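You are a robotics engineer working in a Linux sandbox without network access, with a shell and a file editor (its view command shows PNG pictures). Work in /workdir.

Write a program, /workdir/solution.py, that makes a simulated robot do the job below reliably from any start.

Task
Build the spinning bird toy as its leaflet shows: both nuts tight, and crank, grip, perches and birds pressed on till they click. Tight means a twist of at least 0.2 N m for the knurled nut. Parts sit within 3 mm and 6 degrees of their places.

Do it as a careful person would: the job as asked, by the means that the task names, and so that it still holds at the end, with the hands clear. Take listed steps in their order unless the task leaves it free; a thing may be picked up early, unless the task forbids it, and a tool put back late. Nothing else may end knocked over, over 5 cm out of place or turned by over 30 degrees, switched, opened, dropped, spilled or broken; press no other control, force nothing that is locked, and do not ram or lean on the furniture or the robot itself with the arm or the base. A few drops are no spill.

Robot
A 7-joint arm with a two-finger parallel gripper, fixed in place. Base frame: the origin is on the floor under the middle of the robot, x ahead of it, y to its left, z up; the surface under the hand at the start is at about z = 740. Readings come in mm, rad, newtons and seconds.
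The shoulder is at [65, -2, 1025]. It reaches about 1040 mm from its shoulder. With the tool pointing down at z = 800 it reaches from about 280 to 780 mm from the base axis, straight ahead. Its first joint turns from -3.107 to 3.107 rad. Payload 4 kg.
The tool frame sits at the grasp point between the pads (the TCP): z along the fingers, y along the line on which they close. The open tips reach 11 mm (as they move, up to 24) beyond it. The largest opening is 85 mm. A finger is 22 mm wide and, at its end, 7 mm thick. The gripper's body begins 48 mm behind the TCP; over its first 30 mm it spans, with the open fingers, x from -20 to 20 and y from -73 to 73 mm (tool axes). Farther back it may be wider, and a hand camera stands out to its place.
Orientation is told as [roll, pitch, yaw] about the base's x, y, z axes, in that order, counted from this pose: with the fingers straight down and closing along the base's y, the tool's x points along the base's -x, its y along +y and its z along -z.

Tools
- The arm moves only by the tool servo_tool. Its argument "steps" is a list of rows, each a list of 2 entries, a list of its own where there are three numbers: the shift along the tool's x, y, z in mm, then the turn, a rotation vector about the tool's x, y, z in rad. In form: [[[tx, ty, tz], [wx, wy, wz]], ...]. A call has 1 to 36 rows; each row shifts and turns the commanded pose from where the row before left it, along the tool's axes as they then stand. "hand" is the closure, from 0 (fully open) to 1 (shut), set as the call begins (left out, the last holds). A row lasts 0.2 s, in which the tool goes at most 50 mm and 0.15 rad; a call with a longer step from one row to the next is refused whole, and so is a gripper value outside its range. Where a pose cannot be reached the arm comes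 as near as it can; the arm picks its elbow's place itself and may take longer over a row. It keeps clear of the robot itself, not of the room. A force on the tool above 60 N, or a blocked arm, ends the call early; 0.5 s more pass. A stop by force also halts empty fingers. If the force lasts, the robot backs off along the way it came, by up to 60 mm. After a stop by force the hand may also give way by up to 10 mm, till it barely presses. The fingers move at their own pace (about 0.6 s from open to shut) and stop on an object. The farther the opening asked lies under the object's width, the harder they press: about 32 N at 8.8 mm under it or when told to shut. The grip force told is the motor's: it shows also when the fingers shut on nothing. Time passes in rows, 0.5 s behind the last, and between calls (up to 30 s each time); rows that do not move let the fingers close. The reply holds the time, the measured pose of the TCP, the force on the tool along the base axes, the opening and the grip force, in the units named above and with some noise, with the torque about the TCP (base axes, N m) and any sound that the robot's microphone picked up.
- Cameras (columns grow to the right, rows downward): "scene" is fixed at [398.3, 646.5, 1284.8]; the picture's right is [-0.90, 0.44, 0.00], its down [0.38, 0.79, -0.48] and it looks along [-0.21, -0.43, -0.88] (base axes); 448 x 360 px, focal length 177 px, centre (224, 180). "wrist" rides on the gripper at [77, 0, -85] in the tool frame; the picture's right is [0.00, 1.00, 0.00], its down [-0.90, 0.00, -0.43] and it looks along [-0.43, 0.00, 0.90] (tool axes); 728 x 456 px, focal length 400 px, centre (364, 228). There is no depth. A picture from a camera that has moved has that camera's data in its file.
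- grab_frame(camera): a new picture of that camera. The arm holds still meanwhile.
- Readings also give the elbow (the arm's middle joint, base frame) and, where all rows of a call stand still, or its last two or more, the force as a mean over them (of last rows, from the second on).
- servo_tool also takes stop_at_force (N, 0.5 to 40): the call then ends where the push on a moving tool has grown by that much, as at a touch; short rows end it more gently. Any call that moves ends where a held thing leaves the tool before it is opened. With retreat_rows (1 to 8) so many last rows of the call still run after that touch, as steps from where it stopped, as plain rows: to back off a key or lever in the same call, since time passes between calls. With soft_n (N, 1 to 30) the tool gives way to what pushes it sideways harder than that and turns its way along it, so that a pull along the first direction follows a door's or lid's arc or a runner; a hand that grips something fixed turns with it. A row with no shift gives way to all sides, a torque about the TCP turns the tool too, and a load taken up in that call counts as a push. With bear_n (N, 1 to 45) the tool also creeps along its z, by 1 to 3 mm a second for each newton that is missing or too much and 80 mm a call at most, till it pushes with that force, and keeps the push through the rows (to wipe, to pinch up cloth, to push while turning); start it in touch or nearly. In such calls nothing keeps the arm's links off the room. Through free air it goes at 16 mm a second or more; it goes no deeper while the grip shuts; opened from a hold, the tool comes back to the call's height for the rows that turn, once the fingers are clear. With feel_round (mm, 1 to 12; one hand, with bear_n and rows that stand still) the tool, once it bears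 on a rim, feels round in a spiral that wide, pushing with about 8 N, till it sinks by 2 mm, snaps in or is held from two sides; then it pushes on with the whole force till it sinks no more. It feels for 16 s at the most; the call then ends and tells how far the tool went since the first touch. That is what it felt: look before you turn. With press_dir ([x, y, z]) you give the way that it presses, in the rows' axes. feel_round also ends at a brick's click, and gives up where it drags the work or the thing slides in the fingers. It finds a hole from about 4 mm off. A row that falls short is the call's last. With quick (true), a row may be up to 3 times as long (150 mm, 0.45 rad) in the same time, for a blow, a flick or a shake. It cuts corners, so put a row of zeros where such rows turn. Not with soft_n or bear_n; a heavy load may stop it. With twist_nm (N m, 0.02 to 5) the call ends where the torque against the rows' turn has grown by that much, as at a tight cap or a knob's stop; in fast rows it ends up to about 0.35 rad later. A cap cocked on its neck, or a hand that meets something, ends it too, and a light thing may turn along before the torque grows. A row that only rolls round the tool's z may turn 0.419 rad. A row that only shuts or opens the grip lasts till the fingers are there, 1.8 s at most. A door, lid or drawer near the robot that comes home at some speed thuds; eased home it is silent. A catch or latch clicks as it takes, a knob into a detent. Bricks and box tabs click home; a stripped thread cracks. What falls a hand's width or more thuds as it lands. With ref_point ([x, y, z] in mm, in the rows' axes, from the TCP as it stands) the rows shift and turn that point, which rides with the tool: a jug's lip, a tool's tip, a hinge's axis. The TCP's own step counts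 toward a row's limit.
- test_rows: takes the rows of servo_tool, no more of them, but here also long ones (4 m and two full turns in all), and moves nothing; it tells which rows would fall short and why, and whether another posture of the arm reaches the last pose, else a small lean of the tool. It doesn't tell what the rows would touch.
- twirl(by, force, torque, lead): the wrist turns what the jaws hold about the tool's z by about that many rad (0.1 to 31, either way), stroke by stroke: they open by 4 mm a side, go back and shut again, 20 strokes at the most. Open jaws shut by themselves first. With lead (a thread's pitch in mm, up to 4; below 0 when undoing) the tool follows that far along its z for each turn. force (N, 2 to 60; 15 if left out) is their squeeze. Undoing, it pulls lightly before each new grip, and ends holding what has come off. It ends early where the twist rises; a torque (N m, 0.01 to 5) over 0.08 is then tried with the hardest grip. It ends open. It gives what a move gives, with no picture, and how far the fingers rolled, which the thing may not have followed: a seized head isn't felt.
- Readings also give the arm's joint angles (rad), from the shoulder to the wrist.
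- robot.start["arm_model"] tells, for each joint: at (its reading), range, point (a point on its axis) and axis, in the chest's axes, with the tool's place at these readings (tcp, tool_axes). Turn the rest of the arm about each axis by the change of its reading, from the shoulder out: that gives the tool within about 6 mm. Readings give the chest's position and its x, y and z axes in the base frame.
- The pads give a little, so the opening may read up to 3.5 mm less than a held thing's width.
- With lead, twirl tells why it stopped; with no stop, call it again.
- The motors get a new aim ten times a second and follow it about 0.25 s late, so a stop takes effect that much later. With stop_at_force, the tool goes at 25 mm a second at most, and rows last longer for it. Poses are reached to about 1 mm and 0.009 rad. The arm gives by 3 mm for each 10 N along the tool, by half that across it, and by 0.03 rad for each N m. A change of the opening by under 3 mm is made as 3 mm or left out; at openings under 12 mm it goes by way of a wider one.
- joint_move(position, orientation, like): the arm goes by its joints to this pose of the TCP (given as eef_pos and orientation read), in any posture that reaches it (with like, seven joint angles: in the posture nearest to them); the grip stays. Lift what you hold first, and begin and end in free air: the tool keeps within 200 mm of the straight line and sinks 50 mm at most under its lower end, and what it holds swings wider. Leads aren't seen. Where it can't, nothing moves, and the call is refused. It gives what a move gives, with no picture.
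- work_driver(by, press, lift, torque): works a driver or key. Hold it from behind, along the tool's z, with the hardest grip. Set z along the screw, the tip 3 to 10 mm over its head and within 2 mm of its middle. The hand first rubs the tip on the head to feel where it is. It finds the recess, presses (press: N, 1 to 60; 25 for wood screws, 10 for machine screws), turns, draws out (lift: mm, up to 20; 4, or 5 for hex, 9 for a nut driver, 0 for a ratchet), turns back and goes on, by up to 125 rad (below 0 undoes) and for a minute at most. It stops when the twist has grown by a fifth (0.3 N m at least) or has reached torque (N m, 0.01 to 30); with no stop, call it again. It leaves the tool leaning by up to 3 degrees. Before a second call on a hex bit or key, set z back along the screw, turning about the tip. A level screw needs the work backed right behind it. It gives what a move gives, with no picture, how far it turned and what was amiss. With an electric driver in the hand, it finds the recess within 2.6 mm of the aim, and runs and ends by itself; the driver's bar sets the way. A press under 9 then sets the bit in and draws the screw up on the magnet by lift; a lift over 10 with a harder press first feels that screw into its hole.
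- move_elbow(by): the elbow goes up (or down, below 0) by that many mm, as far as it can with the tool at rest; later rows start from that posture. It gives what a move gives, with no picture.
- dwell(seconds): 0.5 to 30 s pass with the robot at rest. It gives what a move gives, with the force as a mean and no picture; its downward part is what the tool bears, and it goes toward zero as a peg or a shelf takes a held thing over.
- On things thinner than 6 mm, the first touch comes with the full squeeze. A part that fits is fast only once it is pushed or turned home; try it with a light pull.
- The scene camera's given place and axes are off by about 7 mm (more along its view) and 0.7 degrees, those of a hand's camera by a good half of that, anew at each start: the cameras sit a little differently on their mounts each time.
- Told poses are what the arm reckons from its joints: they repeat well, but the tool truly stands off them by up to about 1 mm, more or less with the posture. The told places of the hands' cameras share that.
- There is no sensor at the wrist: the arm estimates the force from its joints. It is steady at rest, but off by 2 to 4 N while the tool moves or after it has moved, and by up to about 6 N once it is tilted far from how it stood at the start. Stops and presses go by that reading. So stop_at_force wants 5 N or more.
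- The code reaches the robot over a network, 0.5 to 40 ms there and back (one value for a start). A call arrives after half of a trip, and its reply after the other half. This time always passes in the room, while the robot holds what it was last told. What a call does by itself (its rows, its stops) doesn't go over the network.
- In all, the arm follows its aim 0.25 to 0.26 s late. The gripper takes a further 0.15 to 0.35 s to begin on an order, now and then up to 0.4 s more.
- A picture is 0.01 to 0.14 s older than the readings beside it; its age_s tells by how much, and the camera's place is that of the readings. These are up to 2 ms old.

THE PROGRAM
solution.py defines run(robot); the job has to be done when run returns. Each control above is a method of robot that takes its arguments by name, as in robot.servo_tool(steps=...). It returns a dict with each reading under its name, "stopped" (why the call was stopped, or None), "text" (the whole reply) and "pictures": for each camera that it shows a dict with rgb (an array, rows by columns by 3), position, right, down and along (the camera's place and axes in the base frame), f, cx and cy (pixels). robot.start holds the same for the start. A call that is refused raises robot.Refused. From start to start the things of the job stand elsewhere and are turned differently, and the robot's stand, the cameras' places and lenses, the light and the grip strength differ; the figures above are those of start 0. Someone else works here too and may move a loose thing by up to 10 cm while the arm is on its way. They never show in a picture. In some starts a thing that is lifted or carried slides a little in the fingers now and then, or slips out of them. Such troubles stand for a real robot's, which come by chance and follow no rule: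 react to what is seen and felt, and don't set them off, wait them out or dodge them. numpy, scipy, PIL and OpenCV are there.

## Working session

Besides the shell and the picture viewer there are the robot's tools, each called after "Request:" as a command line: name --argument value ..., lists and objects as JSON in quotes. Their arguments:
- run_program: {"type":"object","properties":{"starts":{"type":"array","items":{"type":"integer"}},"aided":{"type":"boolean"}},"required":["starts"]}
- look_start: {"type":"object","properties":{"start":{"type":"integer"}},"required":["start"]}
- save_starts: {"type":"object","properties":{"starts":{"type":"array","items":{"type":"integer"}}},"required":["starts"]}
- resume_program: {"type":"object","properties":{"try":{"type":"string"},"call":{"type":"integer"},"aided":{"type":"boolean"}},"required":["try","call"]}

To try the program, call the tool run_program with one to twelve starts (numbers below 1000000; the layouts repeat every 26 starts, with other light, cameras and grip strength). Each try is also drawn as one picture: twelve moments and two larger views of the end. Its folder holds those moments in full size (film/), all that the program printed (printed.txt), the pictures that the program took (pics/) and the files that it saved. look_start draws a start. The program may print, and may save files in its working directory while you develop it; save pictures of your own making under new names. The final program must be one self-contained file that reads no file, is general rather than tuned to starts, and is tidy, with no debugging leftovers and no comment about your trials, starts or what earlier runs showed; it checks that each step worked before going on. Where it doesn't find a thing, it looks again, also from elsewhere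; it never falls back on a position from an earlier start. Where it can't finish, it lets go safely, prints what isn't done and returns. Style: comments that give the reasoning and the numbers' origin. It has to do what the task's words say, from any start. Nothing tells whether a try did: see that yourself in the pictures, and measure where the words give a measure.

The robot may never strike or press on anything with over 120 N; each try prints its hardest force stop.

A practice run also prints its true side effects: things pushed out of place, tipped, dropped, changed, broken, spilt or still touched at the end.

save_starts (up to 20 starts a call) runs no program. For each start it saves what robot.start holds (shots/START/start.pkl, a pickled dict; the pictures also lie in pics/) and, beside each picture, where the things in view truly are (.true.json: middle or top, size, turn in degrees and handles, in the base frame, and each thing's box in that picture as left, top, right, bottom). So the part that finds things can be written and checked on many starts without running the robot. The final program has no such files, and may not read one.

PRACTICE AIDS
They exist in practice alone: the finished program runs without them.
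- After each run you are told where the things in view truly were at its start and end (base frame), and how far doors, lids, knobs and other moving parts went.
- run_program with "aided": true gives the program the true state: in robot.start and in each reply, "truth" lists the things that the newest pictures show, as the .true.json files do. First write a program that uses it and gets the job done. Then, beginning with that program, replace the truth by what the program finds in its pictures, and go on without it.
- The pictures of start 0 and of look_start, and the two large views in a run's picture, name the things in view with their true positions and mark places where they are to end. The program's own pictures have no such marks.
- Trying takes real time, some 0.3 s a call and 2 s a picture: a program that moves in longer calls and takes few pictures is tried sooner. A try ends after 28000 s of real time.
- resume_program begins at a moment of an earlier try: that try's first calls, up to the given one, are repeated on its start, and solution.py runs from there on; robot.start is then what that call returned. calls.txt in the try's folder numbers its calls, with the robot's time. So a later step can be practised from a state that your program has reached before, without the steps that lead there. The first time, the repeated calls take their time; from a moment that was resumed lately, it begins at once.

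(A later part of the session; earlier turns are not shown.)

```bash
cd /workdir && cat src/p3_arm.py src/p4_vision.py
```

```text
# ----------------------------------------------------------------------------------------------
# The arm
# ----------------------------------------------------------------------------------------------

# Link lengths, read off robot.start["arm_model"] with all joints at zero.
SHOULDER = np.array([60.0, 0.0, 1025.0])
UPPER_ARM, FOREARM, WRIST_TO_TCP = 420.8, 314.4, 309.5
OPEN = 85.0                          # the largest opening
ROW_MM, ROW_RAD, ROW_ROLL = 48.0, 0.145, 0.40     # just under what one row may do
MAX_ROWS = 36


class Trouble(Exception):
    """A step did not go as planned; the caller looks again and retries."""


def wrist_of(tool):
    return tool[..., :3, 3] - WRIST_TO_TCP * tool[..., :3, 2]


def posture(tools):
    """Shoulder-to-wrist distance, the wrist's bend and the elbow's place, with the elbow up."""
    wrist = wrist_of(tools)
    span = length(wrist - SHOULDER)
    along = unit(wrist - SHOULDER)
    up = unit(Z - along * along[..., 2:])
    run = (UPPER_ARM ** 2 - FOREARM ** 2 + span ** 2) / (2 * span)
    rise = np.sqrt(np.maximum(UPPER_ARM ** 2 - run ** 2, 0))
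    elbow = SHOULDER + along * run[..., None] + up * rise[..., None]
    return span, angle_between(wrist - elbow, tools[..., :3, 2]), elbow


def spin_of(tools):
    """The tool's turn about the vertical, leaving aside its lean."""
    return np.arctan2(-tools[..., 1, 0] - tools[..., 0, 1], tools[..., 1, 1] - tools[..., 0, 0])


def lean_of(tool):
    return swing(-Z, tool[:3, 2])


def tool_axes(lean, spin):
    return rot(lean) @ rot(Z * spin) @ DOWN


def last_joint(tools):
    """Where joint 7 stands for these poses, roughly: at 0 the camera is on the far side."""
    return wrap(spin_of(tools) - heading(wrist_of(tools) - SHOULDER) - np.pi)


def strain(tools):
    """How near poses are to the arm's limits: 0 is at ease, from 1 on they are out of reach."""
    span, bend, _ = posture(tools)
    return np.max([(span - 680) / 48, (340 - span) / 70, (bend - 1.65) / 0.33,
                   (np.abs(last_joint(tools)) - 2.5) / 0.5, 0 * span], axis=0)


def between(a, b, share):
    """The pose that lies this share of the way from a to b."""
    turn = rotvec(a[:3, :3].T @ b[:3, :3])
    return pose(a[:3, 3] + share * (b[:3, 3] - a[:3, 3]), a[:3, :3] @ rot(turn * share))


def rows_along(poses, step=ROW_MM, turn_step=ROW_RAD):
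    """servo_tool rows that lead from the first pose through all the others."""
    rows = []
    for a, b in zip(poses, poses[1:]):
        distance, angle = apart(a, b)
        only_rolls = distance < 1e-6 and angle_between(a[:3, 2], b[:3, 2]) < 1e-6
        limit = max(turn_step, ROW_ROLL) if only_rolls and turn_step >= ROW_RAD else turn_step
        count = int(np.ceil(max(distance / step, angle / limit) - 1e-6))
        for k in range(count):
            row = inv(between(a, b, k / count)) @ between(a, b, (k + 1) / count)
            shift = np.round(row[:3, 3], 6)
            rows.append([shift.tolist(), np.round(rotvec(row), 7).tolist()])
    return rows


# A reading lies up to 0.5 mm and 0.0045 rad off the commanded pose; these are the variances.
READING_NOISE = np.diag([0.4 ** 2] * 3 + [0.003 ** 2] * 3)


class Arm:
    """The robot's controls, in terms of poses in the base frame.

    Rows count from the commanded pose, which is never told. A small error in its orientation
    grows to millimetres over a long move, so a Kalman filter tracks it from the readings.
    """

    def __init__(self, robot):
        self.robot = robot
        self.bias = np.zeros(3)      # the told TCP's offset against the told camera places
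        self.clicks = 0
        self.read(robot.start)
        self.forget_aim()

    def read(self, reply):
        self.reply = reply
        axes = Rotation.from_euler("xyz", reply["orientation"]).as_matrix() @ DOWN
        self.tool = pose(np.array(reply["eef_pos"]) - self.bias, axes)
        self.joints = np.array(reply["joint angles"])
        self.width = reply["grip_width"]
        self.force = np.array(reply["ft_force"])
        self.clicks += any(line.startswith("heard") and ("snap" in line or "click" in line)
                           for line in reply["text"].splitlines())
        return reply

    def rebias(self, tool, share):
        """Moves the readings that share of the way to the tool's place as the camera has it."""
        shift = share * (tool[:3, 3] - self.tool[:3, 3])
        self.bias, self.tool, self.aim = self.bias - shift, moved(self.tool, shift), moved(self.aim, shift)

    def forget_aim(self):
        self.aim, self.doubt = self.tool, 9 * READING_NOISE

    def track_aim(self, goal, in_free_air):
        carried = np.eye(6)
        carried[:3, 3:] = np.cross(goal[:3, 3] - self.aim[:3, 3], np.eye(3))
        self.aim, self.doubt = goal, carried @ self.doubt @ carried.T + 0.02 * READING_NOISE
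        if in_free_air:
            miss = np.r_[self.tool[:3, 3] - goal[:3, 3], rotvec(self.tool @ inv(goal))]
            weighed = np.linalg.inv(self.doubt + READING_NOISE)
            if miss @ weighed @ miss > 40:    # far beyond chance: the robot has reset its aim
                return self.forget_aim()
            gain = self.doubt @ weighed
            fix = gain @ miss
            self.aim = pose(goal[:3, 3] + fix[:3], rot(fix[3:]) @ goal[:3, :3])
            self.doubt = self.doubt - gain @ self.doubt

    def call(self, control, **arguments):
        """Runs a control that leaves the commanded pose wherever it has ended."""
        self.read(getattr(self.robot, control)(**arguments))
        self.forget_aim()
        return self.reply

    def follow(self, poses, step=ROW_MM, turn_step=ROW_RAD, width=None, rest=0, touch=False, **options):
        """Goes through the poses. Returns False if the arm was stopped or fell short.

        touch: the move may end in contact, where the reading is no guide to the commanded pose.
        """
        rows = rows_along([self.aim] + list(poses), step, turn_step)
        rows += [[[0, 0, 0], [0, 0, 0]]] * max(rest, not rows)
        if width is not None:
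            options["hand"] = float(np.clip(1 - width / OPEN, 0, 1))
        for first in range(0, len(rows), MAX_ROWS):
            reply = self.read(self.robot.servo_tool(steps=rows[first:first + MAX_ROWS], **options))
            if reply["stopped"] or "out of reach" in reply["text"]:
                self.forget_aim()
                return False
        if "bear_n" in options or "soft_n" in options:
            self.forget_aim()
        else:
            self.track_aim(poses[-1] if len(poses) else self.aim, not touch)
        return True

    def go(self, poses, **options):
        if not self.follow(poses, **options):
            raise Trouble(f"the arm stopped short ({self.reply['stopped'] or 'out of reach'})")

    def feel_to(self, goal, force):
        """Goes to the goal until something is met. Returns the distance that is left.

        The force estimate drifts, so a stop only counts once the tool gets no farther.
        """
        for _ in range(4):
            before = self.tool
            if self.follow([goal], step=3, stop_at_force=force, touch=True) or apart(before, self.tool)[0] < 1:
                break
        return apart(goal, self.tool)[0]

    def reaches(self, poses):
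        """Asks the robot whether it can go through these poses from where it stands."""
        for step, turn_step in ((80, 0.3), (160, 0.5), (400, 1.0)):
            rows = rows_along([self.aim] + list(poses), step, turn_step)
            if len(rows) <= MAX_ROWS:
                break
        try:
            return not rows or "every row is in reach" in self.robot.test_rows(steps=rows)["text"]
        except self.robot.Refused:
            return False


# ----------------------------------------------------------------------------------------------
# Pictures: colours, outlines, and fitting a shape's outline to the edges seen
# ----------------------------------------------------------------------------------------------

# Hue from, hue to (degrees) and least saturation of each material, after white balance.
COLOURS = {"red": (-20, 10, 0.36), "brown": (9, 30, 0.24), "walnut": (9, 30, 0.22),
           "wood": (22, 39, 0.27), "yellow": (38, 60, 0.45), "green": (80, 150, 0.22),
           "blue": (198, 240, 0.38), "orange": (14, 36, 0.55)}


def hue_and_saturation(rgb):
    r, g, b = np.moveaxis(rgb, -1, 0)
    top = np.maximum(np.maximum(r, g), b)
    hue = np.degrees(np.arctan2(np.sqrt(3) * (g - b), 2 * r - g - b))
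    # The 12 grey levels added keep the grain of dark pixels from passing for colour.
    return hue, (top - np.minimum(np.minimum(r, g), b)) / (top + 12)


def likeness(hue, saturation, colour):
    """From 0 to 1: how well pixels match a material's colour."""
    first, last, least = COLOURS[colour]
    inside = (last - first) / 2 - np.abs(wrap(hue - (first + last) / 2, 360))
    return np.clip(0.5 + inside / 6, 0, 1) * np.clip(0.5 + (saturation - least) / 0.16, 0, 1)


class View:
    """A picture of the hand camera, with the place it was taken from."""

    def __init__(self, picture, width, mount_error=np.eye(4)):
        rgb = cv2.GaussianBlur(picture["rgb"].astype(np.float32), (0, 0), 0.6)
        # Board and table are all but grey and fill most pictures: they give the white balance.
        sample = rgb[::4, ::4].reshape(-1, 3)
        sample = sample[(sample.min(1) > 35) & (sample.max(1) < 250)]
        tints = sample / sample.mean(1, keepdims=True)
        cast = np.ones(3)
        for allowed in (0.14, 0.07):
            grey = tints[np.abs(tints - cast).max(1) < allowed]
            cast = np.median(grey, axis=0) if len(grey) > 300 else cast
        self.rgb = rgb / cast.astype(np.float32)
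        axes = np.c_[picture["right"], picture["down"], picture["along"]]
        self.told = pose(picture["position"], Rotation.from_matrix(axes).as_matrix())
        self.focal = picture["f"]
        self.centre = np.array([picture["cx"], picture["cy"]]) - 0.5
        self.size = np.array(rgb.shape[1::-1])
        self.tool = self.told @ inv(MOUNT)
        low, high = hand_boxes(width)
        fingers = Shape([("black", a + CORNERS * (b - a)) for a, b in zip(low[:10], high[:10])])
        self.hand = {fingers: self.tool}     # shapes and poses of the fingers and of what they hold
        self.masks = {}
        self.correct(mount_error)

    def correct(self, mount_error):
        self.camera = self.told @ mount_error
        self.eye = self.camera[:3, 3]

    def project(self, points):
        local = (points - self.eye) @ self.camera[:3, :3]
        return local[..., :2] / np.maximum(local[..., 2:], 1e-3) * self.focal + self.centre

    def rays(self, pixels):
        flat = (np.asarray(pixels, float) - self.centre) / self.focal
        return unit(np.insert(flat, 2, 1.0, axis=-1)) @ self.camera[:3, :3].T

    def on_plane(self, pixels, z):
        rays = self.rays(pixels)
        return self.eye + rays * (z - self.eye[2]) / np.minimum(rays[..., 2:], -1e-3)

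    def inside(self, pixels, margin=2):
        return np.all((pixels > margin) & (pixels < self.size - 1 - margin), axis=-1)

    def sample(self, pixels, image=None):
        grid = np.asarray(pixels, np.float32)
        return cv2.remap(self.rgb if image is None else image, grid[..., 0], grid[..., 1],
                         cv2.INTER_LINEAR, borderMode=cv2.BORDER_REPLICATE)

    def mask(self, colour, blur=0.0):
        if (colour, blur) not in self.masks:
            mask = likeness(*hue_and_saturation(self.rgb), colour).astype(np.float32)
            self.masks[colour, blur] = cv2.GaussianBlur(mask, (0, 0), blur) if blur else mask
        return self.masks[colour, blur]

    def blocked(self, rays, distances, others, colours=None):
        """Whether any of the others (shape, pose) lies on these rays before the distances.

        With colours, a piece that lies behind also counts if it has the ray's colour.
        """
        hidden = np.zeros(len(rays), bool)
        for shape, place in others:
            eye, local = carry(inv(place), self.eye), rays @ place[:3, :3]
            near = length(np.cross(shape.middle - eye, local)) < shape.radius
            if near.any():
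                met = shape.hits(eye, local[near])
                hidden[near] |= met.min(axis=1) < distances[near]
                if colours is not None:
                    behind = np.char.replace(shape.colours, "walnut", "brown")[met.argmin(axis=1)]
                    hidden[near] |= np.isfinite(met.min(axis=1)) & (behind == colours[near])
        return hidden


def outline(shape, place, view, others=(), spacing=2.5):
    """The visible outline: points (shape's frame), outward normals (pixels), colours inside."""
    points, normals, owners = [], [], []
    loops = []
    for index, (colour, corners) in enumerate(shape.pieces):
        if colour == "plain":
            continue
        pixels = view.project(carry(place, corners))
        order = cv2.convexHull(pixels.astype(np.float32), returnPoints=False)[:, 0]
        loops.append((index, corners[order], pixels[order]))
    eye = carry(inv(place), view.eye)
    for index, (_, x, z, radius, facing) in enumerate(shape.circles, len(shape.pieces)):
        corners = circle(radius, z, x, 48)
        if facing * (eye[2] - z) > 0.2 * length(eye - [x, 0, z]):
            loops.append((index, corners, view.project(carry(place, corners))))
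    for index, corners, pixels in loops:
        edges = np.roll(pixels, -1, axis=0) - pixels
        side = np.sign(np.sum(pixels[:, 0] * edges[:, 1] - pixels[:, 1] * edges[:, 0]))
        run = np.r_[0, np.cumsum(length(edges))]
        at = np.arange(spacing / 2, min(run[-1], 4000), spacing)
        edge = np.searchsorted(run, at) - 1
        share = ((at - run[edge]) / (run[edge + 1] - run[edge]))[:, None]
        points.append(corners[edge] * (1 - share) + corners[(edge + 1) % len(corners)] * share)
        normals.append(side * unit(edges[edge, ::-1] * [1, -1]))
        owners.append(np.full(len(at), index))
    points, normals, owners = np.vstack(points), np.vstack(normals), np.concatenate(owners)
    colours = np.array([*shape.colours, *[ring[0] for ring in shape.circles]])
    # An edge shows where the ray just outside it meets nothing nearer, nor the same colour.
    pixels = view.project(carry(place, points))
    rays, distances = view.rays(pixels + 1.5 * normals), length(points - eye)
    met = shape.hits(eye, rays @ place[:3, :3])
    count = len(shape.pieces)
    on_face = owners >= count
    alike = (colours[:count] == colours[owners, None]) & ~on_face[:, None]
    hides = (met < distances[:, None] - np.where(on_face, 3.0, -1.0)[:, None]) | (alike & (met < 1e9))
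    hides[np.flatnonzero(~on_face), owners[~on_face]] = False
    shown = ~hides.any(axis=1) & view.inside(pixels, 4)
    hand = [item for item in view.hand.items() if item[0] is not shape]
    shown &= ~view.blocked(rays, distances, [*hand, *others], colours[owners])
    return points[shown], normals[shown], colours[owners[shown]]


def find_edges(view, pixels, normals, colours, reach):
    """How far along each normal the colour ends (pixels), and how surely (0 to 1)."""
    steps = np.arange(-reach - 4, reach + 4.01, 0.5)
    rgb = view.sample(pixels[:, None] + normals[:, None] * steps[:, None])
    hue, saturation = hue_and_saturation(rgb)
    drop = np.zeros((len(pixels), len(steps) - 16))
    for colour in np.unique(colours):
        rows = colours == colour
        light = np.log(rgb[rows].mean(axis=2) + 10)
        rise = light[:, 10:-6] - light[:, 6:-10]
        if colour in COLOURS:
            total = np.cumsum(likeness(hue[rows], saturation[rows], colour), axis=1)
            drop[rows] = (total[:, 7:-9] - total[:, 2:-14] - total[:, 13:-3] + total[:, 8:-8]) / 5
        else:    # bare metal has no colour of its own: a step of 10 % in brightness is a sure edge
            drop[rows] = np.abs(rise) / (np.abs(rise) + 0.08)
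        if colour == "brown":    # its shaded side is too dark to show a hue
            drop[rows] = np.maximum(drop[rows], np.clip(rise * 2, 0, 0.7))
    offsets = steps[8:-8]
    best = np.argmax(drop * (1 - 0.4 * (offsets / reach) ** 2), axis=1)
    rows = np.arange(len(pixels))
    sure = np.clip((drop[rows, best] - 0.15) / 0.4, 0, 1)
    # The colour test only finds the pixel; the edge lies where the mix of both sides is steepest.
    window = rgb[rows[:, None], best[:, None] + np.arange(3, 14)]
    mix = np.sum(window * unit(window[:, :2].sum(1) - window[:, -2:].sum(1))[:, None], axis=2)
    slope = np.maximum(mix[:, :-2] - mix[:, 2:], 0) ** 2 + 1e-6
    # Shading makes coloured parts look half a pixel smaller than their known sizes.
    shaded = 0.45 * np.isin(colours, list(COLOURS))
    return offsets[best] + slope @ np.arange(-2, 2.01, 0.5) / slope.sum(axis=1) + shaded, sure


class Match:
    """A shape's outline in one view, paired with the edges found near it."""

    def __init__(self, shape, place, view, reach, others=()):
        self.view = view
        self.points, self.normals, colours = outline(shape, place, view, others)
        self.found, self.sure = np.zeros((0, 2)), np.zeros(0)
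        if len(self.points):
            pixels = view.project(carry(place, self.points))
            offsets, self.sure = find_edges(view, pixels, self.normals, colours, reach)
            self.found = pixels + self.normals * offsets[:, None]

    def linearised(self, place):
        """The misses (pixels), and how a small move of the shape or the camera makes up for them."""
        view, seen = self.view, inv(self.view.camera) @ place
        local = carry(seen, self.points)
        flat = local[:, :2] / local[:, 2:]
        pull = np.c_[self.normals, -np.sum(self.normals * flat, axis=1)] * view.focal / local[:, 2:]
        own = pull @ seen[:3, :3]
        misses = np.sum((self.found - flat * view.focal - view.centre) * self.normals, axis=1)
        return misses, np.c_[own, np.cross(self.points, own)], -np.c_[pull, np.cross(local, pull)]


def nudged(place, step):
    return place @ pose(step[:3], rot(step[3:6]))


def fit(shape, place, views, reaches=(8, 5, 3, 2), others=(), prior=None):
    """Moves the shape till its outline lies on the edges in all views.

    prior: (pose, frame, six standard deviations along and about that frame's axes).
    Returns the pose, and the share of the outline that lies on an edge.
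    """
    quality = 0.0
    for reach in reaches:
        matches = [Match(shape, place, view, reach, others) for view in views]
        sure = np.concatenate([match.sure for match in matches])
        if len(sure) < 12:
            return place, 0.0
        for _ in range(3):
            misses, rows, _ = map(np.concatenate, zip(*[match.linearised(place) for match in matches]))
            weights = sure / (1 + (misses / (0.25 * reach)) ** 2)
            # Light damping holds still what the outline cannot tell, as the spin of a cylinder.
            normal = rows.T @ (rows * weights[:, None]) + np.diag([0.3] * 3 + [300.0] * 3)
            pull = rows.T @ (weights * misses)
            if prior is not None:    # neighbouring edge points err together: count them as 2 px off
                expected, frame, spread = prior
                off = inv(frame) @ place @ inv(expected) @ frame
                own = inv(frame) @ place
                lever = np.cross(own[:3, 3], own[:3, :3].T).T
                carried = np.block([[own[:3, :3], lever], [np.zeros((3, 3)), own[:3, :3]]])
                stiff = carried.T * (2.0 / np.asarray(spread, float)) ** 2
                normal += stiff @ carried
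                pull -= stiff @ np.r_[off[:3, 3], rotvec(off)]
            place = nudged(place, np.linalg.solve(normal, pull))
        quality = np.mean(sure * np.exp(-(misses / 1.2) ** 2))
    return place, quality


def calibrate(shape, place, views):
    """Finds the camera's true seat on the hand, from views of one shape from all round."""
    mount_error = np.eye(4)
    for view in views:
        view.correct(mount_error)
    for reach in (3, 2, 2, 2):
        matches = []
        for view in views:    # at first the views disagree, so each finds its edges by itself
            own = place
            if reach == 3:
                own, _ = fit(shape, place, [view], (16, 10, 6, 4),
                             prior=(place, place, [5, 5, 5, 0.02, 0.02, 0.03]))
            matches.append(Match(shape, own, view, reach))
        sure = np.concatenate([match.sure for match in matches])
        for scale in (20, 3, 1, 0.5) if reach == 3 else (0.5, 0.5):
            misses, *rows = map(np.concatenate, zip(*[match.linearised(place) for match in matches]))
            rows, weights = np.hstack(rows), sure / (1 + (misses / scale) ** 2)
            damping = np.diag([0.3] * 3 + [300.0] * 3 + [0.3] * 3 + [1e4] * 3)
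            step = np.linalg.solve(rows.T @ (rows * weights[:, None]) + damping, rows.T @ (weights * misses))
            place, mount_error = nudged(place, step), nudged(mount_error, step[6:])
            for view in views:
                view.correct(mount_error)
    return mount_error, place, np.mean(sure * np.exp(-(misses / 1.2) ** 2))


def even_turns(step):
    """Orientations spread evenly, about that far apart."""
    count = int(2 * TURN / step ** 2)
    heights, around = 1 - (np.arange(count) + 0.5) * 2 / count, np.arange(count) * 2.39996
    ups = np.c_[np.sqrt(1 - heights ** 2)[:, None] * np.c_[np.cos(around), np.sin(around)], heights]
    return np.concatenate([turned(swing(Z, up)) @ spins(int(TURN / step)) for up in ups])


TURNS = even_turns(rad(18))


def overlap(shape, places, views):
    """For each pose, how much of the silhouette lies on the shape's colours, less what lies beside."""
    points, normals, colours = shape.facets
    world = points @ places[:, :3, :3].transpose(0, 2, 1) + places[:, None, :3, 3]
    total = np.zeros(len(places))
    for view in views:
        sight = np.einsum("nij,ni->nj", places[:, :3, :3], view.eye - world.mean(axis=1))
        sizes = np.maximum(sight @ normals.T, 0) / length(sight)[:, None] ** 3
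        pixels = view.project(world)
        for colour in set(colours) & set(COLOURS):
            own = colours == colour
            total += np.sum(sizes[:, own] * (view.sample(pixels[:, own], view.mask(colour, 1.0)) - 0.45), axis=1)
    return total


def rough_poses(shape, places, views, count, spread):
    """The best few of the poses, each bettered by trying others round it.

    spread: how far these may lie, along and about the base's axes.
    """
    kept = []
    for index in np.argsort(-overlap(shape, places, views))[:400]:
        if len(kept) < 3 * count and all(np.sum(places[index, :3, :3] * places[k, :3, :3]) < 2.7 for k in kept):
            kept.append(index)
    places, random = places[kept] @ pose(shape.centroid), np.random.default_rng(1)
    for size in (1.5, 1, 1, 0.7, 0.7, 0.5, 0.3):
        nudges = random.normal(size=(40, 6)) * size * spread
        nudges[0] = 0
        tried = np.repeat(places[:, None], 40, axis=1)
        tried[..., :3, :3] = Rotation.from_rotvec(nudges[:, 3:]).as_matrix() @ tried[..., :3, :3]
        tried[..., :3, 3] += nudges[:, :3]
        scores = overlap(shape, tried.reshape(-1, 4, 4) @ pose(-shape.centroid), views).reshape(-1, 40)
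        places = tried[np.arange(len(kept)), scores.argmax(axis=1)]
    return list(places[np.argsort(-scores.max(axis=1))[:count]] @ pose(-shape.centroid))


def blob_middle(colour, near, radius, views, z=None):
    """Where the rays through the middles of the colour's patches round that point meet (at z)."""
    normal, pull = 0.002 * np.eye(3), 0.002 * near
    if z is not None:
        normal, pull = normal + np.diag(100 * Z), pull + 100 * z * Z
    for view in views:
        rows, columns = np.nonzero(view.mask(colour) > 0.5)
        pixels, centre = np.c_[columns, rows], view.project(near)
        for _ in range(3):
            close = pixels[length(pixels - centre) < radius * view.focal / length(near - view.eye)]
            centre = close.mean(axis=0) if len(close) else centre
        ray = view.rays(centre)
        across = np.eye(3) - np.outer(ray, ray)
        normal, pull = normal + across, pull + across @ view.eye
    return np.linalg.solve(normal, pull)
```

```bash
cd /workdir && cat src/p5_room.py src/p6_plan.py
```

```text
# ----------------------------------------------------------------------------------------------
# Room for the hand: clearances, ways and places to look from
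# ----------------------------------------------------------------------------------------------

def tip_reach(width):
    """How far the fingertips lie beyond the TCP: they swing on links 57 mm long."""
    return 11.0 + (np.sqrt(57.1 ** 2 - (37.6 - (OPEN - width) / 2) ** 2) - 43.0) * 13 / 13.9


def hand_boxes(width):
    """The hand as boxes in the tool frame (low corners, high corners); the two pads come first."""
    half, tip = width / 2, tip_reach(width)
    sided = [((-11, half, tip - 38), (11, half + 7, tip)),                    # pad
             ((-9, half + 6, tip - 42), (9, half + 14, tip - 6)),             # finger
             ((-15, half + 1, tip - 62), (15, half + 24, tip - 35)),          # knuckle
             ((-20, half - 8, tip - 72), (20, min(half + 38, 73), tip - 48)),  # links
             ((-20, 0, -80), (20, 73 - (OPEN - width) * 0.12, tip - 66))]
    boxes = []
    for low, high in sided:
        boxes += [(low, high), ((low[0], -high[1], low[2]), (high[0], -low[1], high[2]))]
    boxes += [((-38, -48, -150), (38, 48, -78)),          # body
              ((30, -24, -125), (100, 24, -72)),          # hand camera and its bracket
              ((-64, -20, -130), (-30, 20, -78)),         # box opposite the camera
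              ((-46, -46, -345), (46, 46, -150)),         # wrist
              ((30, -48, -185), (88, 48, -140))]          # the arm's own camera module
    boxes = np.array(boxes, float)
    return boxes[:, 0], boxes[:, 1]


# The fingers are measured; the bulky parts of the hand are only known to a few mm.
SLACK = np.array([0.0] * 4 + [1.0] * 6 + [4.0] * 5)
CORNERS = np.array([[i, j, k] for i in (0, 1) for j in (0, 1) for k in (0, 1)], float)


def box_distances(points, low, high):
    """Signed distance of each point (rows) from each box (columns)."""
    outside = np.maximum(low - points[:, None], points[:, None] - high)
    return length(np.maximum(outside, 0)) + np.minimum(outside.max(axis=2), 0)


class Room:
    """All that the hand must keep clear of: the table, the work board and clouds of points."""

    def __init__(self):
        self.board = None
        self.clouds = {}

    def on_board(self, points, margin=0.0):
        local = carry(inv(self.board), points)
        return np.all(np.abs(local[..., :2]) < BOARD_HALF + margin, axis=-1)

    def floor(self, points, margin=0.0):
        """The height of the surface under these points."""
        if self.board is None:
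            return np.full(np.shape(points)[:-1], TABLE_Z + BOARD_THICK)
        return self.board[2, 3] - BOARD_THICK * ~self.on_board(points, margin)

    def obstacles(self, without=()):
        clouds = [cloud for name, cloud in self.clouds.items() if name not in without]
        return np.vstack(clouds) if clouds else np.zeros((0, 3))

    def headroom(self, tools, width):
        """How far the hand stays above the board or table, for each pose."""
        low, high = hand_boxes(width)
        corners = (low[:, None] + CORNERS * (high - low)[:, None]).reshape(-1, 3)
        corners = corners @ np.swapaxes(tools[..., :3, :3], -1, -2) + tools[..., None, :3, 3]
        return (corners[..., 2] - self.floor(corners) - np.repeat(SLACK, 8)).min(axis=-1)

    def clearance(self, tool, width, points, load=None):
        """The least gap to the points, and to the surface below. load: held points, tool frame."""
        low, high = hand_boxes(width)
        gap, above = 60.0, self.headroom(tool, width)
        local = carry(inv(tool), points)
        near = local[(np.abs(local[:, :2]).max(axis=1) < 130) & (local[:, 2] < 55)]
        for part, boxes in ((near[near[:, 2] > -100], slice(0, 10)),
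                            (near[near[:, 2] < -45], slice(10, None))):
            if len(part):
                gap = min(gap, (box_distances(part, low[boxes], high[boxes]) - SLACK[boxes]).min())
        # The forearm, 55 mm in radius, only matters for tall things.
        tall = points[points[:, 2] > TABLE_Z + 100]
        wrist, elbow = wrist_of(tool), posture(tool)[2]
        if len(tall):
            share = np.clip((tall - wrist) @ (elbow - wrist) / FOREARM ** 2, 0, 1)
            gap = min(gap, length(tall - wrist - share[:, None] * (elbow - wrist)).min() - 65)
        if load is not None:
            held = carry(tool, load)
            above = min(above, (held[:, 2] - self.floor(held)).min())
            close = local[np.all((local > load.min(0) - 30) & (local < load.max(0) + 30), axis=1)]
            if len(close):
                gap = min(gap, cKDTree(load).query(close)[0].min() - 2)
        return gap, above

    def is_free(self, poses, width, points, margin, load=None):
        """Whether the hand keeps the margin on its way through the poses."""
        for a, b in zip(poses, poses[1:]):
            distance, angle = apart(a, b)
            count = int(np.ceil(max(distance, angle * 120) / 14)) or 1
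            for k in range(1, count + 1):
                if min(self.clearance(between(a, b, k / count), width, points, load)) < margin:
                    return False
        return True


def within_span(tool):
    """The pose, drawn in towards the shoulder if the arm could not stretch that far."""
    out = wrist_of(tool) - SHOULDER
    allowed = np.sqrt(max(724.0 ** 2 - out[2] ** 2, 0))
    return moved(tool, -unit(out * [1, 1, 0]) * max(length(out[:2]) - allowed, 0))


def arc(start, goal, height, spin_by):
    """Up to the height, round the shoulder while the hand turns, and down to the goal."""
    lean0, lean1, spin0 = lean_of(start), lean_of(goal), spin_of(start)
    out0, out1 = wrist_of(start) - SHOULDER, wrist_of(goal) - SHOULDER
    sweep = wrap(heading(out1) - heading(out0))
    z0, z1 = max(start[2, 3], height), max(goal[2, 3], height)
    count = int(max(abs(sweep) / 0.25, abs(spin_by) / 0.58, length(lean1 - lean0) / 0.29)) + 1
    poses = []
    for share in np.linspace(0, 1, count + 1):
        axes = tool_axes(lean0 + share * (lean1 - lean0), spin0 + share * spin_by)
        radius = length(out0[:2]) * (1 - share) + length(out1[:2]) * share
        at = SHOULDER + radius * level(heading(out0) + share * sweep) + WRIST_TO_TCP * axes[:, 2]
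        at[2] = z0 + share * (z1 - z0)
        poses.append(within_span(pose(at, axes)))
    if z1 <= goal[2, 3]:
        poses.pop()
    return poses[int(z0 <= start[2, 3]):] + [goal]


def spins_between(start, goal, joint):
    """The ways to spin from one pose to the other, first the one that suits joint 7 best."""
    spin = wrap(spin_of(goal) - spin_of(start))
    sweep = wrap(heading(wrist_of(goal) - SHOULDER) - heading(wrist_of(start) - SHOULDER))
    options = sorted((spin, spin - TURN, spin + TURN), key=lambda s: abs(joint + s - sweep))
    return [s for s in options[:2] if abs(joint + s - sweep) < 4.4]


def ways(room, start, goal, width, points, load=None, joint=None):
    """Free ways from start to goal, each a list of poses, the lowest first."""
    ends = [min(room.clearance(p, width, points, load)) for p in (start, goal)]
    margin = min(10.0, max(min(ends) - 1, 0.0))
    lowest = min(start[2, 3], goal[2, 3])
    heights = [lowest] + [h for h in TABLE_Z + np.arange(70, 350, 45) if h > lowest + 20]
    for spin in spins_between(start, goal, last_joint(start) if joint is None else joint):
        for height in heights:
            poses = arc(start, goal, height, spin)
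            if room.is_free([start] + poses, width, points, margin, load):
                yield poses
                break


# Hand attitudes to look from: every 15 degrees of spin, upright or leaning in eight directions.
ATTITUDES = np.array([tool_axes(level(towards) * rad(lean), spin)
                      for lean in (0, 15, 30, 45) for spin in rad(np.arange(0, 360, 15))
                      for towards in rad(np.arange(0, 360 if lean else 1, 45))])


def viewpoints(target, distance):
    """Tool poses that show the target from that distance, a little above the picture's middle
    where the fingers never are; also the direction from the target to the camera for each."""
    sight = ATTITUDES @ unit(MOUNT[:3, :3] @ [0, -0.1, 1])
    tools = np.tile(np.eye(4), (len(ATTITUDES), 1, 1))
    tools[:, :3, :3] = ATTITUDES
    tools[:, :3, 3] = target - distance * sight - ATTITUDES @ MOUNT[:3, 3]
    return tools, -sight


# ----------------------------------------------------------------------------------------------
# How each part can be held, and the choice of a hold that suits both ends of a move
# ----------------------------------------------------------------------------------------------

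APPROACH = 35.0      # the last stretch to a part is straight along the fingers
LIFT = 26.0          # a part is first lifted straight up, enough to come off any pin
HOVER = 7.0          # a held part waits this far above its pin while the camera checks both


class Hold:
    """The tool's pose in a part's frame. Only a final hold is steady enough to mount the part."""

    def __init__(self, tips, pitch, width, cost, final=True, frame=np.eye(4)):
        # The fingers close along the frame's y and point down its z, turned by the pitch about y.
        axes = rot(Y * pitch) @ DOWN
        self.tool = frame @ pose(tips - axes[:, 2] * tip_reach(width), axes)
        self.width, self.cost, self.final = width, cost, final


def from_above(lowest, width, pitches=(0, -15, 15, -30, 30), frames=(np.eye(4),), cost=0.0):
    """Holds along the part's axis, the pads' lower corners at that height."""
    return [Hold(Z * (lowest + 11 * abs(np.sin(pitch))), pitch, width, cost + 2 * abs(pitch), True, frame)
            for pitch in rad(pitches) for frame in frames]


def from_aside(height, bite, width, frames=(np.eye(4),), cost=0.4, final=True):
    """Holds across the part's axis at that height, a pad's corner passing the axis by the bite.

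    A lying part is stood up by one of these: at a pitch of 45 degrees the hand leans as much
    one way at the table as it leans the other way at the toy.
    """
    holds = []
    for pitch in rad([side * angle for side in (-1, 1) for angle in range(45, 136, 15)]):
        side, sin, cos = np.sign(pitch), abs(np.sin(pitch)), np.cos(pitch) + 1e-9
        across = np.array([side * abs(cos), 0, -sin * np.sign(cos)])      # along the pad's end
        chord = bite * cos / sin + min(bite / abs(cos), 22) * across[2]
        tips = np.array([-side * bite, 0, height - chord / 2]) + 11 * across
        # With a negative pitch the camera is below at the toy, where it sees socket and peg.
        holds += [Hold(tips, pitch, width, cost + (pitch > 0) * final, final and abs(pitch) < 1.1, frame)
                  for frame in frames]
    return holds


ROUND = 24           # a round part is tried in this many turns about its axis


class Part:
    """A part of the kit: where it is, where it goes, and how it may be held and laid down.

    rests: the directions in its frame that point up when it lies on a floor;
    entry: how far above its seat it first meets its pin;
    symmetry: turns about z after which it looks the same; freedom: turns it may be mounted in.
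    """

    def __init__(self, name, shape, holds, rests, parent=None, seat=(0, 0, 0), entry=PEG,
                 symmetry=1, freedom=ROUND):
        self.name, self.shape, self.rests = name, shape, unit(rests)
        self.parent, self.seat, self.entry = parent, np.array(seat, float), entry
        self.symmetry, self.freedom = symmetry, freedom
        self.kind = name.split()[-1]
        self.holds = [hold for hold in holds if self.is_clear_of(hold)]
        self.pose, self.on_pin, self.fast = None, False, False
        self.tried = []              # tool poses from which taking it has been tried
        self.duds = []               # places where something else was taken for it

    def is_clear_of(self, hold):
        """Whether the hand touches the part with the pads' faces alone."""
        points, owners = self.shape.skin()
        solid = self.shape.colours[owners] != "orange"      # the beak gives the pads no hold
        local = carry(inv(hold.tool), points[solid])
        return box_distances(local, *hand_boxes(hold.width + 2.5)).min() > 0

    def middle(self):
        return carry(self.pose, self.shape.middle)

    def same_poses(self):
        """The poses that look like the present one; a round part's first has its y level."""
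        place = self.pose
        if self.symmetry == ROUND and abs(place[2, 2]) < 0.99:
            place = place @ turned(Z * heading(place[2, :2]))
        return place @ spins(self.symmetry)

    def resting_poses(self, spot):
        """Its stable poses round that spot of a floor, in every heading."""
        poses = []
        for up in self.rests:
            axes = rot(swing(up, Z))
            origin = -(axes @ self.shape.middle) * [1, 1, 0] - Z * (self.shape.corners @ up).min()
            poses.append(pose(spot) @ spins(ROUND) @ pose(origin, axes))
        return np.concatenate(poses)


def make_kit():
    """All parts by name, in the leaflet's order."""
    crosswise, lengthwise = turned(Z * np.pi / 2), turned(X * np.pi / 2)

    def both_ways(frame):
        return frame @ spins(2)

    def by_ends(size, bite, x=0.0):
        """Holds by top and bottom, for a lying part whose sides are out of reach."""
        frame = pose([x, 0, size / 2]) @ lengthwise
        return from_aside(0, bite, size, [frame], 0.8, False)

    def by_ends_on_flank(size, bite, x):
        return [hold for frame in both_ways(crosswise) for hold in
                from_aside(0, bite, size, [pose([x, 0, size / 2]) @ frame @ lengthwise], 0.8, False)]

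    # The base is lifted by its two middle pins, between which its weight lies.
    middle = pose(X * (PINS["red"] + PINS["yellow"]) / 2)
    span = PINS["yellow"] - PINS["red"] + 6
    base = Part("base", BASE, from_above(3, span, frames=both_ways(middle @ crosswise)), [Z])
    kit = [base]
    for colour, x in PINS.items():
        kit.append(Part(f"{colour} gear", gear_shape(colour), from_above(11, 18.7), [Z], base,
                        (x, 0, WASHER), PIN_TOP - WASHER, TEETH[colour], TEETH[colour]))
    gears = dict(zip(PINS, kit[1:]))
    kit.append(Part("bridge", BRIDGE, from_above(-2, 34, (0, -12, 12, -24, 24), both_ways(middle)), [Z],
                    base, (0, 0, POST_TOP), STUD_TOP - POST_TOP, freedom=1))
    # The wrist turns a nut about the tool's z, so only holds in line with it are final.
    holds = from_above(3, 25.6, [0]) + from_above(6, 25.6, [0], cost=0.5)
    for pitch in rad(np.r_[-135:0:15, 15:136:15]):
        holds += [Hold(Z * 8.8 + rot(Y * pitch) @ [aside, 0, -depth], pitch, 25.6,
                       1.5 + abs(aside) / 20 - depth / 5, False) for depth in (5, 1.5) for aside in (0, -7, 7)]
    for name, x in zip(("first nut", "second nut"), STUDS):
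        kit.append(Part(name, NUT, holds, [Z, X, -X], base, (x, 0, POST_TOP + BRIDGE_THICK),
                        STUD_TOP - POST_TOP - BRIDGE_THICK, ROUND))
    # Crank and birds lie on a flank, so they are held by their two ends.
    ends = both_ways(pose(X * 12.9) @ crosswise)
    holds = from_aside(17, 5.8, 44, ends) + from_aside(17, 4, 44, ends, 2) + from_above(8, 44, frames=ends)
    holds += by_ends_on_flank(21, 6.5, 0)
    crank = Part("crank", CRANK, holds, [(-0.05, 1, 0), (-0.05, -1, 0)], gears["green"], Z * HUB_TOP)
    holds = from_aside(13, 6.5, 16) + from_aside(13, 4, 16, cost=2) + from_above(8, 16) + by_ends(24, 6.5)
    kit += [crank, Part("grip", GRIP, holds, [X, -X, Z], crank, (CRANK_THROW, 0, CRANK_TOP), symmetry=ROUND)]
    for colour, top in PERCHES.items():
        height = max(top - 14, top * 0.65)
        holds = from_aside(height, 6, 15) + from_aside(height, 4, 15, cost=2) + from_above(top - 20, 15)
        holds += by_ends(top + PEG, 6) if top + PEG < OPEN - 8 else []
        kit.append(Part(f"{colour} perch", perch_shape(colour), holds, [X, -X, Z], gears[colour],
                        Z * HUB_TOP, symmetry=ROUND))
    ends = both_ways(pose(X * -4) @ crosswise)
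    holds = from_aside(26.5, 7.5, 46, ends) + from_aside(26.5, 5, 46, ends, 2) + by_ends_on_flank(26, 6.5, -4)
    for (colour, top), perch in zip(PERCHES.items(), kit[-3:]):
        kit.append(Part(f"{colour} bird", bird_shape(colour), holds, [(0, 1, 0.05), (0, -1, 0.05)],
                        perch, Z * top))
    # The shut fingertips press on a part's top, over its socket; on a bird, clear of the head.
    for part in kit:
        top = {"crank": Z * CRANK_TOP, "bird": [-2.5, 0, 25.5]}.get(part.kind, Z * part.shape.corners[:, 2].max())
        part.presses = [Hold(np.zeros(3), pitch, 0, 3 * abs(pitch), frame=frame)
                        for pitch in rad([0, -12, 12]) for frame in both_ways(pose(top) @ crosswise)]
    return {part.name: part for part in kit}


class Option:
    """One hold at one pose of the part, with the opening that has room there."""

    def __init__(self, hold, place, cost):
        self.hold, self.place, self.cost = hold, place, cost
        self.tool = place @ hold.tool
        self.opening = None


def options(room, holds, places, least_headroom=0.8):
    """The pairs of hold and pose that the arm reaches with the hand above the floor, best first."""
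    found = []
    for hold in holds:
        tools = places @ hold.tool
        backed = tools @ pose(-Z * APPROACH)
        strains = np.maximum(strain(tools), strain(backed))
        fits = (strains < 0.92) & (tools[:, 2, 2] < 0.05)
        for width in (hold.width, hold.width + 8):
            fits &= room.headroom(tools, width) > least_headroom
        costs = hold.cost + 1.5 * strains ** 2 + 0.08 * last_joint(tools) ** 2
        found += [Option(hold, places[k], costs[k]) for k in np.flatnonzero(fits)]
    return sorted(found, key=lambda option: option.cost)


def has_room(room, option, points, margins, lift=0.0):
    """Checks the way in and out. The widest free opening is noted, and a tight spot costs more."""
    if option.opening is None:
        option.opening = 0.0
        points = points[length(points - option.tool[:3, 3]) < 480]
        way = [option.tool @ pose(-Z * back) for back in (0, APPROACH / 2, APPROACH)]
        raised = [moved(option.tool, Z * up) for up in (0, lift / 2, lift)]
        gap = min(room.clearance(tool, option.hold.width, points)[0] for tool in raised)
        for margin in margins if gap > 1.5 else ():
            opening = min(option.hold.width + margin, OPEN)
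            gaps, aboves = zip(*[room.clearance(tool, opening, points) for tool in way])
            if min(gaps) > 1.5 and min(aboves) > 0.5:
                option.opening = opening
                option.cost += 3 / min(gap, *gaps) + 0.05 * (margins[0] - margin)
                break
    return option.opening > 0


def best_options(room, candidates, points, margins, lift, count=3):
    """The few best candidates that have room."""
    found = []
    for option in candidates:
        if len(found) >= count and option.cost > sorted(o.cost for o in found)[count - 1]:
            break
        if has_room(room, option, points, margins, lift):
            found.append(option)
    return sorted(found, key=lambda option: option.cost)[:count]


PICK_MARGINS, RELEASE_MARGINS = (18, 12, 8), (12, 8)


def mounting_options(room, part, hold, seats):
    return best_options(room, options(room, [hold], seats), room.obstacles([part.name]),
                        RELEASE_MARGINS, part.entry + HOVER)


def direct_picks(room, part, places, ends):
    """Picks from one of the places, with a hold for which ends gives a cost at the far end."""
    candidates = options(room, list(ends), places)
    for option in candidates:
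        option.cost += ends[option.hold]
        for tool in part.tried:
            distance, angle = apart(tool, option.tool)
            option.cost += 2.0 * (distance < 12 and angle < 0.4)
    candidates.sort(key=lambda option: option.cost)
    return best_options(room, candidates, room.obstacles([part.name]), PICK_MARGINS, LIFT)


def free_spots(room, part, count=5):
    """Places on the board with room all round, at an easy reach and near the part."""
    grid = np.mgrid[-380:381:20, -120:121:20, 0:1].reshape(3, -1).T
    spots = carry(room.board, grid)
    # The toy counts as 70 mm bigger all round, to leave the hand room to work on it.
    room_round = np.minimum(cKDTree(room.obstacles([part.name])[:, :2]).query(spots[:, :2])[0],
                            cKDTree(room.clouds["base"][:, :2]).query(spots[:, :2])[0] - 70)
    costs = (np.abs(length((spots - SHOULDER)[:, :2]) - 500) / 100 - np.minimum(room_round, 110) / 25
             + length(spots - part.middle()) / 400 + 100 * (room_round < part.shape.radius + 12))
    found = []
    for index in np.argsort(costs):
        if costs[index] < 50 and len(found) < count and all(length(spots[index] - s) > 50 for s in found):
            found.append(spots[index])
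    return found


def staging_plan(room, part, ends):
    """A pick, and a place to lay the part down from where a final hold can be had."""
    points = room.obstacles([part.name])
    usable = {option.hold for option in options(room, part.holds, part.same_poses())}
    for spot in free_spots(room, part):
        places, onward = [], {}
        for place in part.resting_poses(spot):
            found = options(room, list(ends), place @ spins(min(part.symmetry, 4)))
            if found:
                places.append(place)
                onward[place.tobytes()] = min(option.cost + ends[option.hold] for option in found)
        puts = {}
        for hold in [hold for hold in part.holds if hold in usable and places]:
            candidates = options(room, [hold], np.array(places), 0.3)
            for option in candidates:
                option.cost += onward[option.place.tobytes()] - hold.cost
            candidates.sort(key=lambda option: option.cost)
            for put in best_options(room, candidates, points, RELEASE_MARGINS, 20, 1):
                puts[hold] = put
        costs = {hold: put.cost for hold, put in puts.items()}
        for pick in direct_picks(room, part, part.same_poses(), costs):
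            if direct_picks(room, part, puts[pick.hold].place @ spins(part.symmetry), ends):
                return pick, puts[pick.hold]
    return None


def parking_option(room, part, hold):
    """Any way to put down a part from this hold; if the fingers stand out, it drops the last bit."""
    points = room.obstacles([part.name])
    for drop in (0, 3, 8):
        for spot in free_spots(room, part):
            candidates = options(room, [hold], part.resting_poses(spot + Z * drop), 0.3)
            for option in best_options(room, candidates, points, RELEASE_MARGINS, 20, 1):
                return option
    return None


def stud_strain(places):
    """The arm's strain with the hand upright over the farther of a base's studs."""
    tools = np.array([pose([x, 0, 90], DOWN) for x in STUDS])
    span = length(wrist_of(places[..., None, :, :] @ tools) - SHOULDER)
    return np.maximum((span - 680) / 48, (400 - span) / 70).max(axis=-1)


def base_places(room, base):
    """Free places for the base, wholly on the board and in easy reach, the best first."""
    grid = np.mgrid[-300:301:15, -120:121:15, 0:1].reshape(3, -1).T + Z * BASE_HEIGHT
    turns = rad(np.arange(-90, 91, 15))
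    places = np.array([pose(spot, rot(Z * (heading(base.pose[:3, 0]) + turn)))
                       for spot in carry(room.board, grid) for turn in turns])
    rim = np.mgrid[-142:143:28.4, -42:43:28, 0:1].reshape(3, -1).T
    rims = rim @ places[:, :3, :3].transpose(0, 2, 1) + places[:, None, :3, 3]
    gaps = cKDTree(room.obstacles([base.name])[:, :2]).query(rims[..., :2])[0].min(axis=1)
    costs = (np.maximum(stud_strain(places), -1) + np.abs(np.tile(turns, len(grid))) / 2
             + length(places[:, :3, 3] - base.pose[:3, 3]) / 300 - np.minimum(gaps, 70) / 25)
    fits = room.on_board(rims, 8).all(axis=1) & (gaps > 24) & (stud_strain(places) < 0.5)
    return places[fits][np.argsort(costs[fits])]
```

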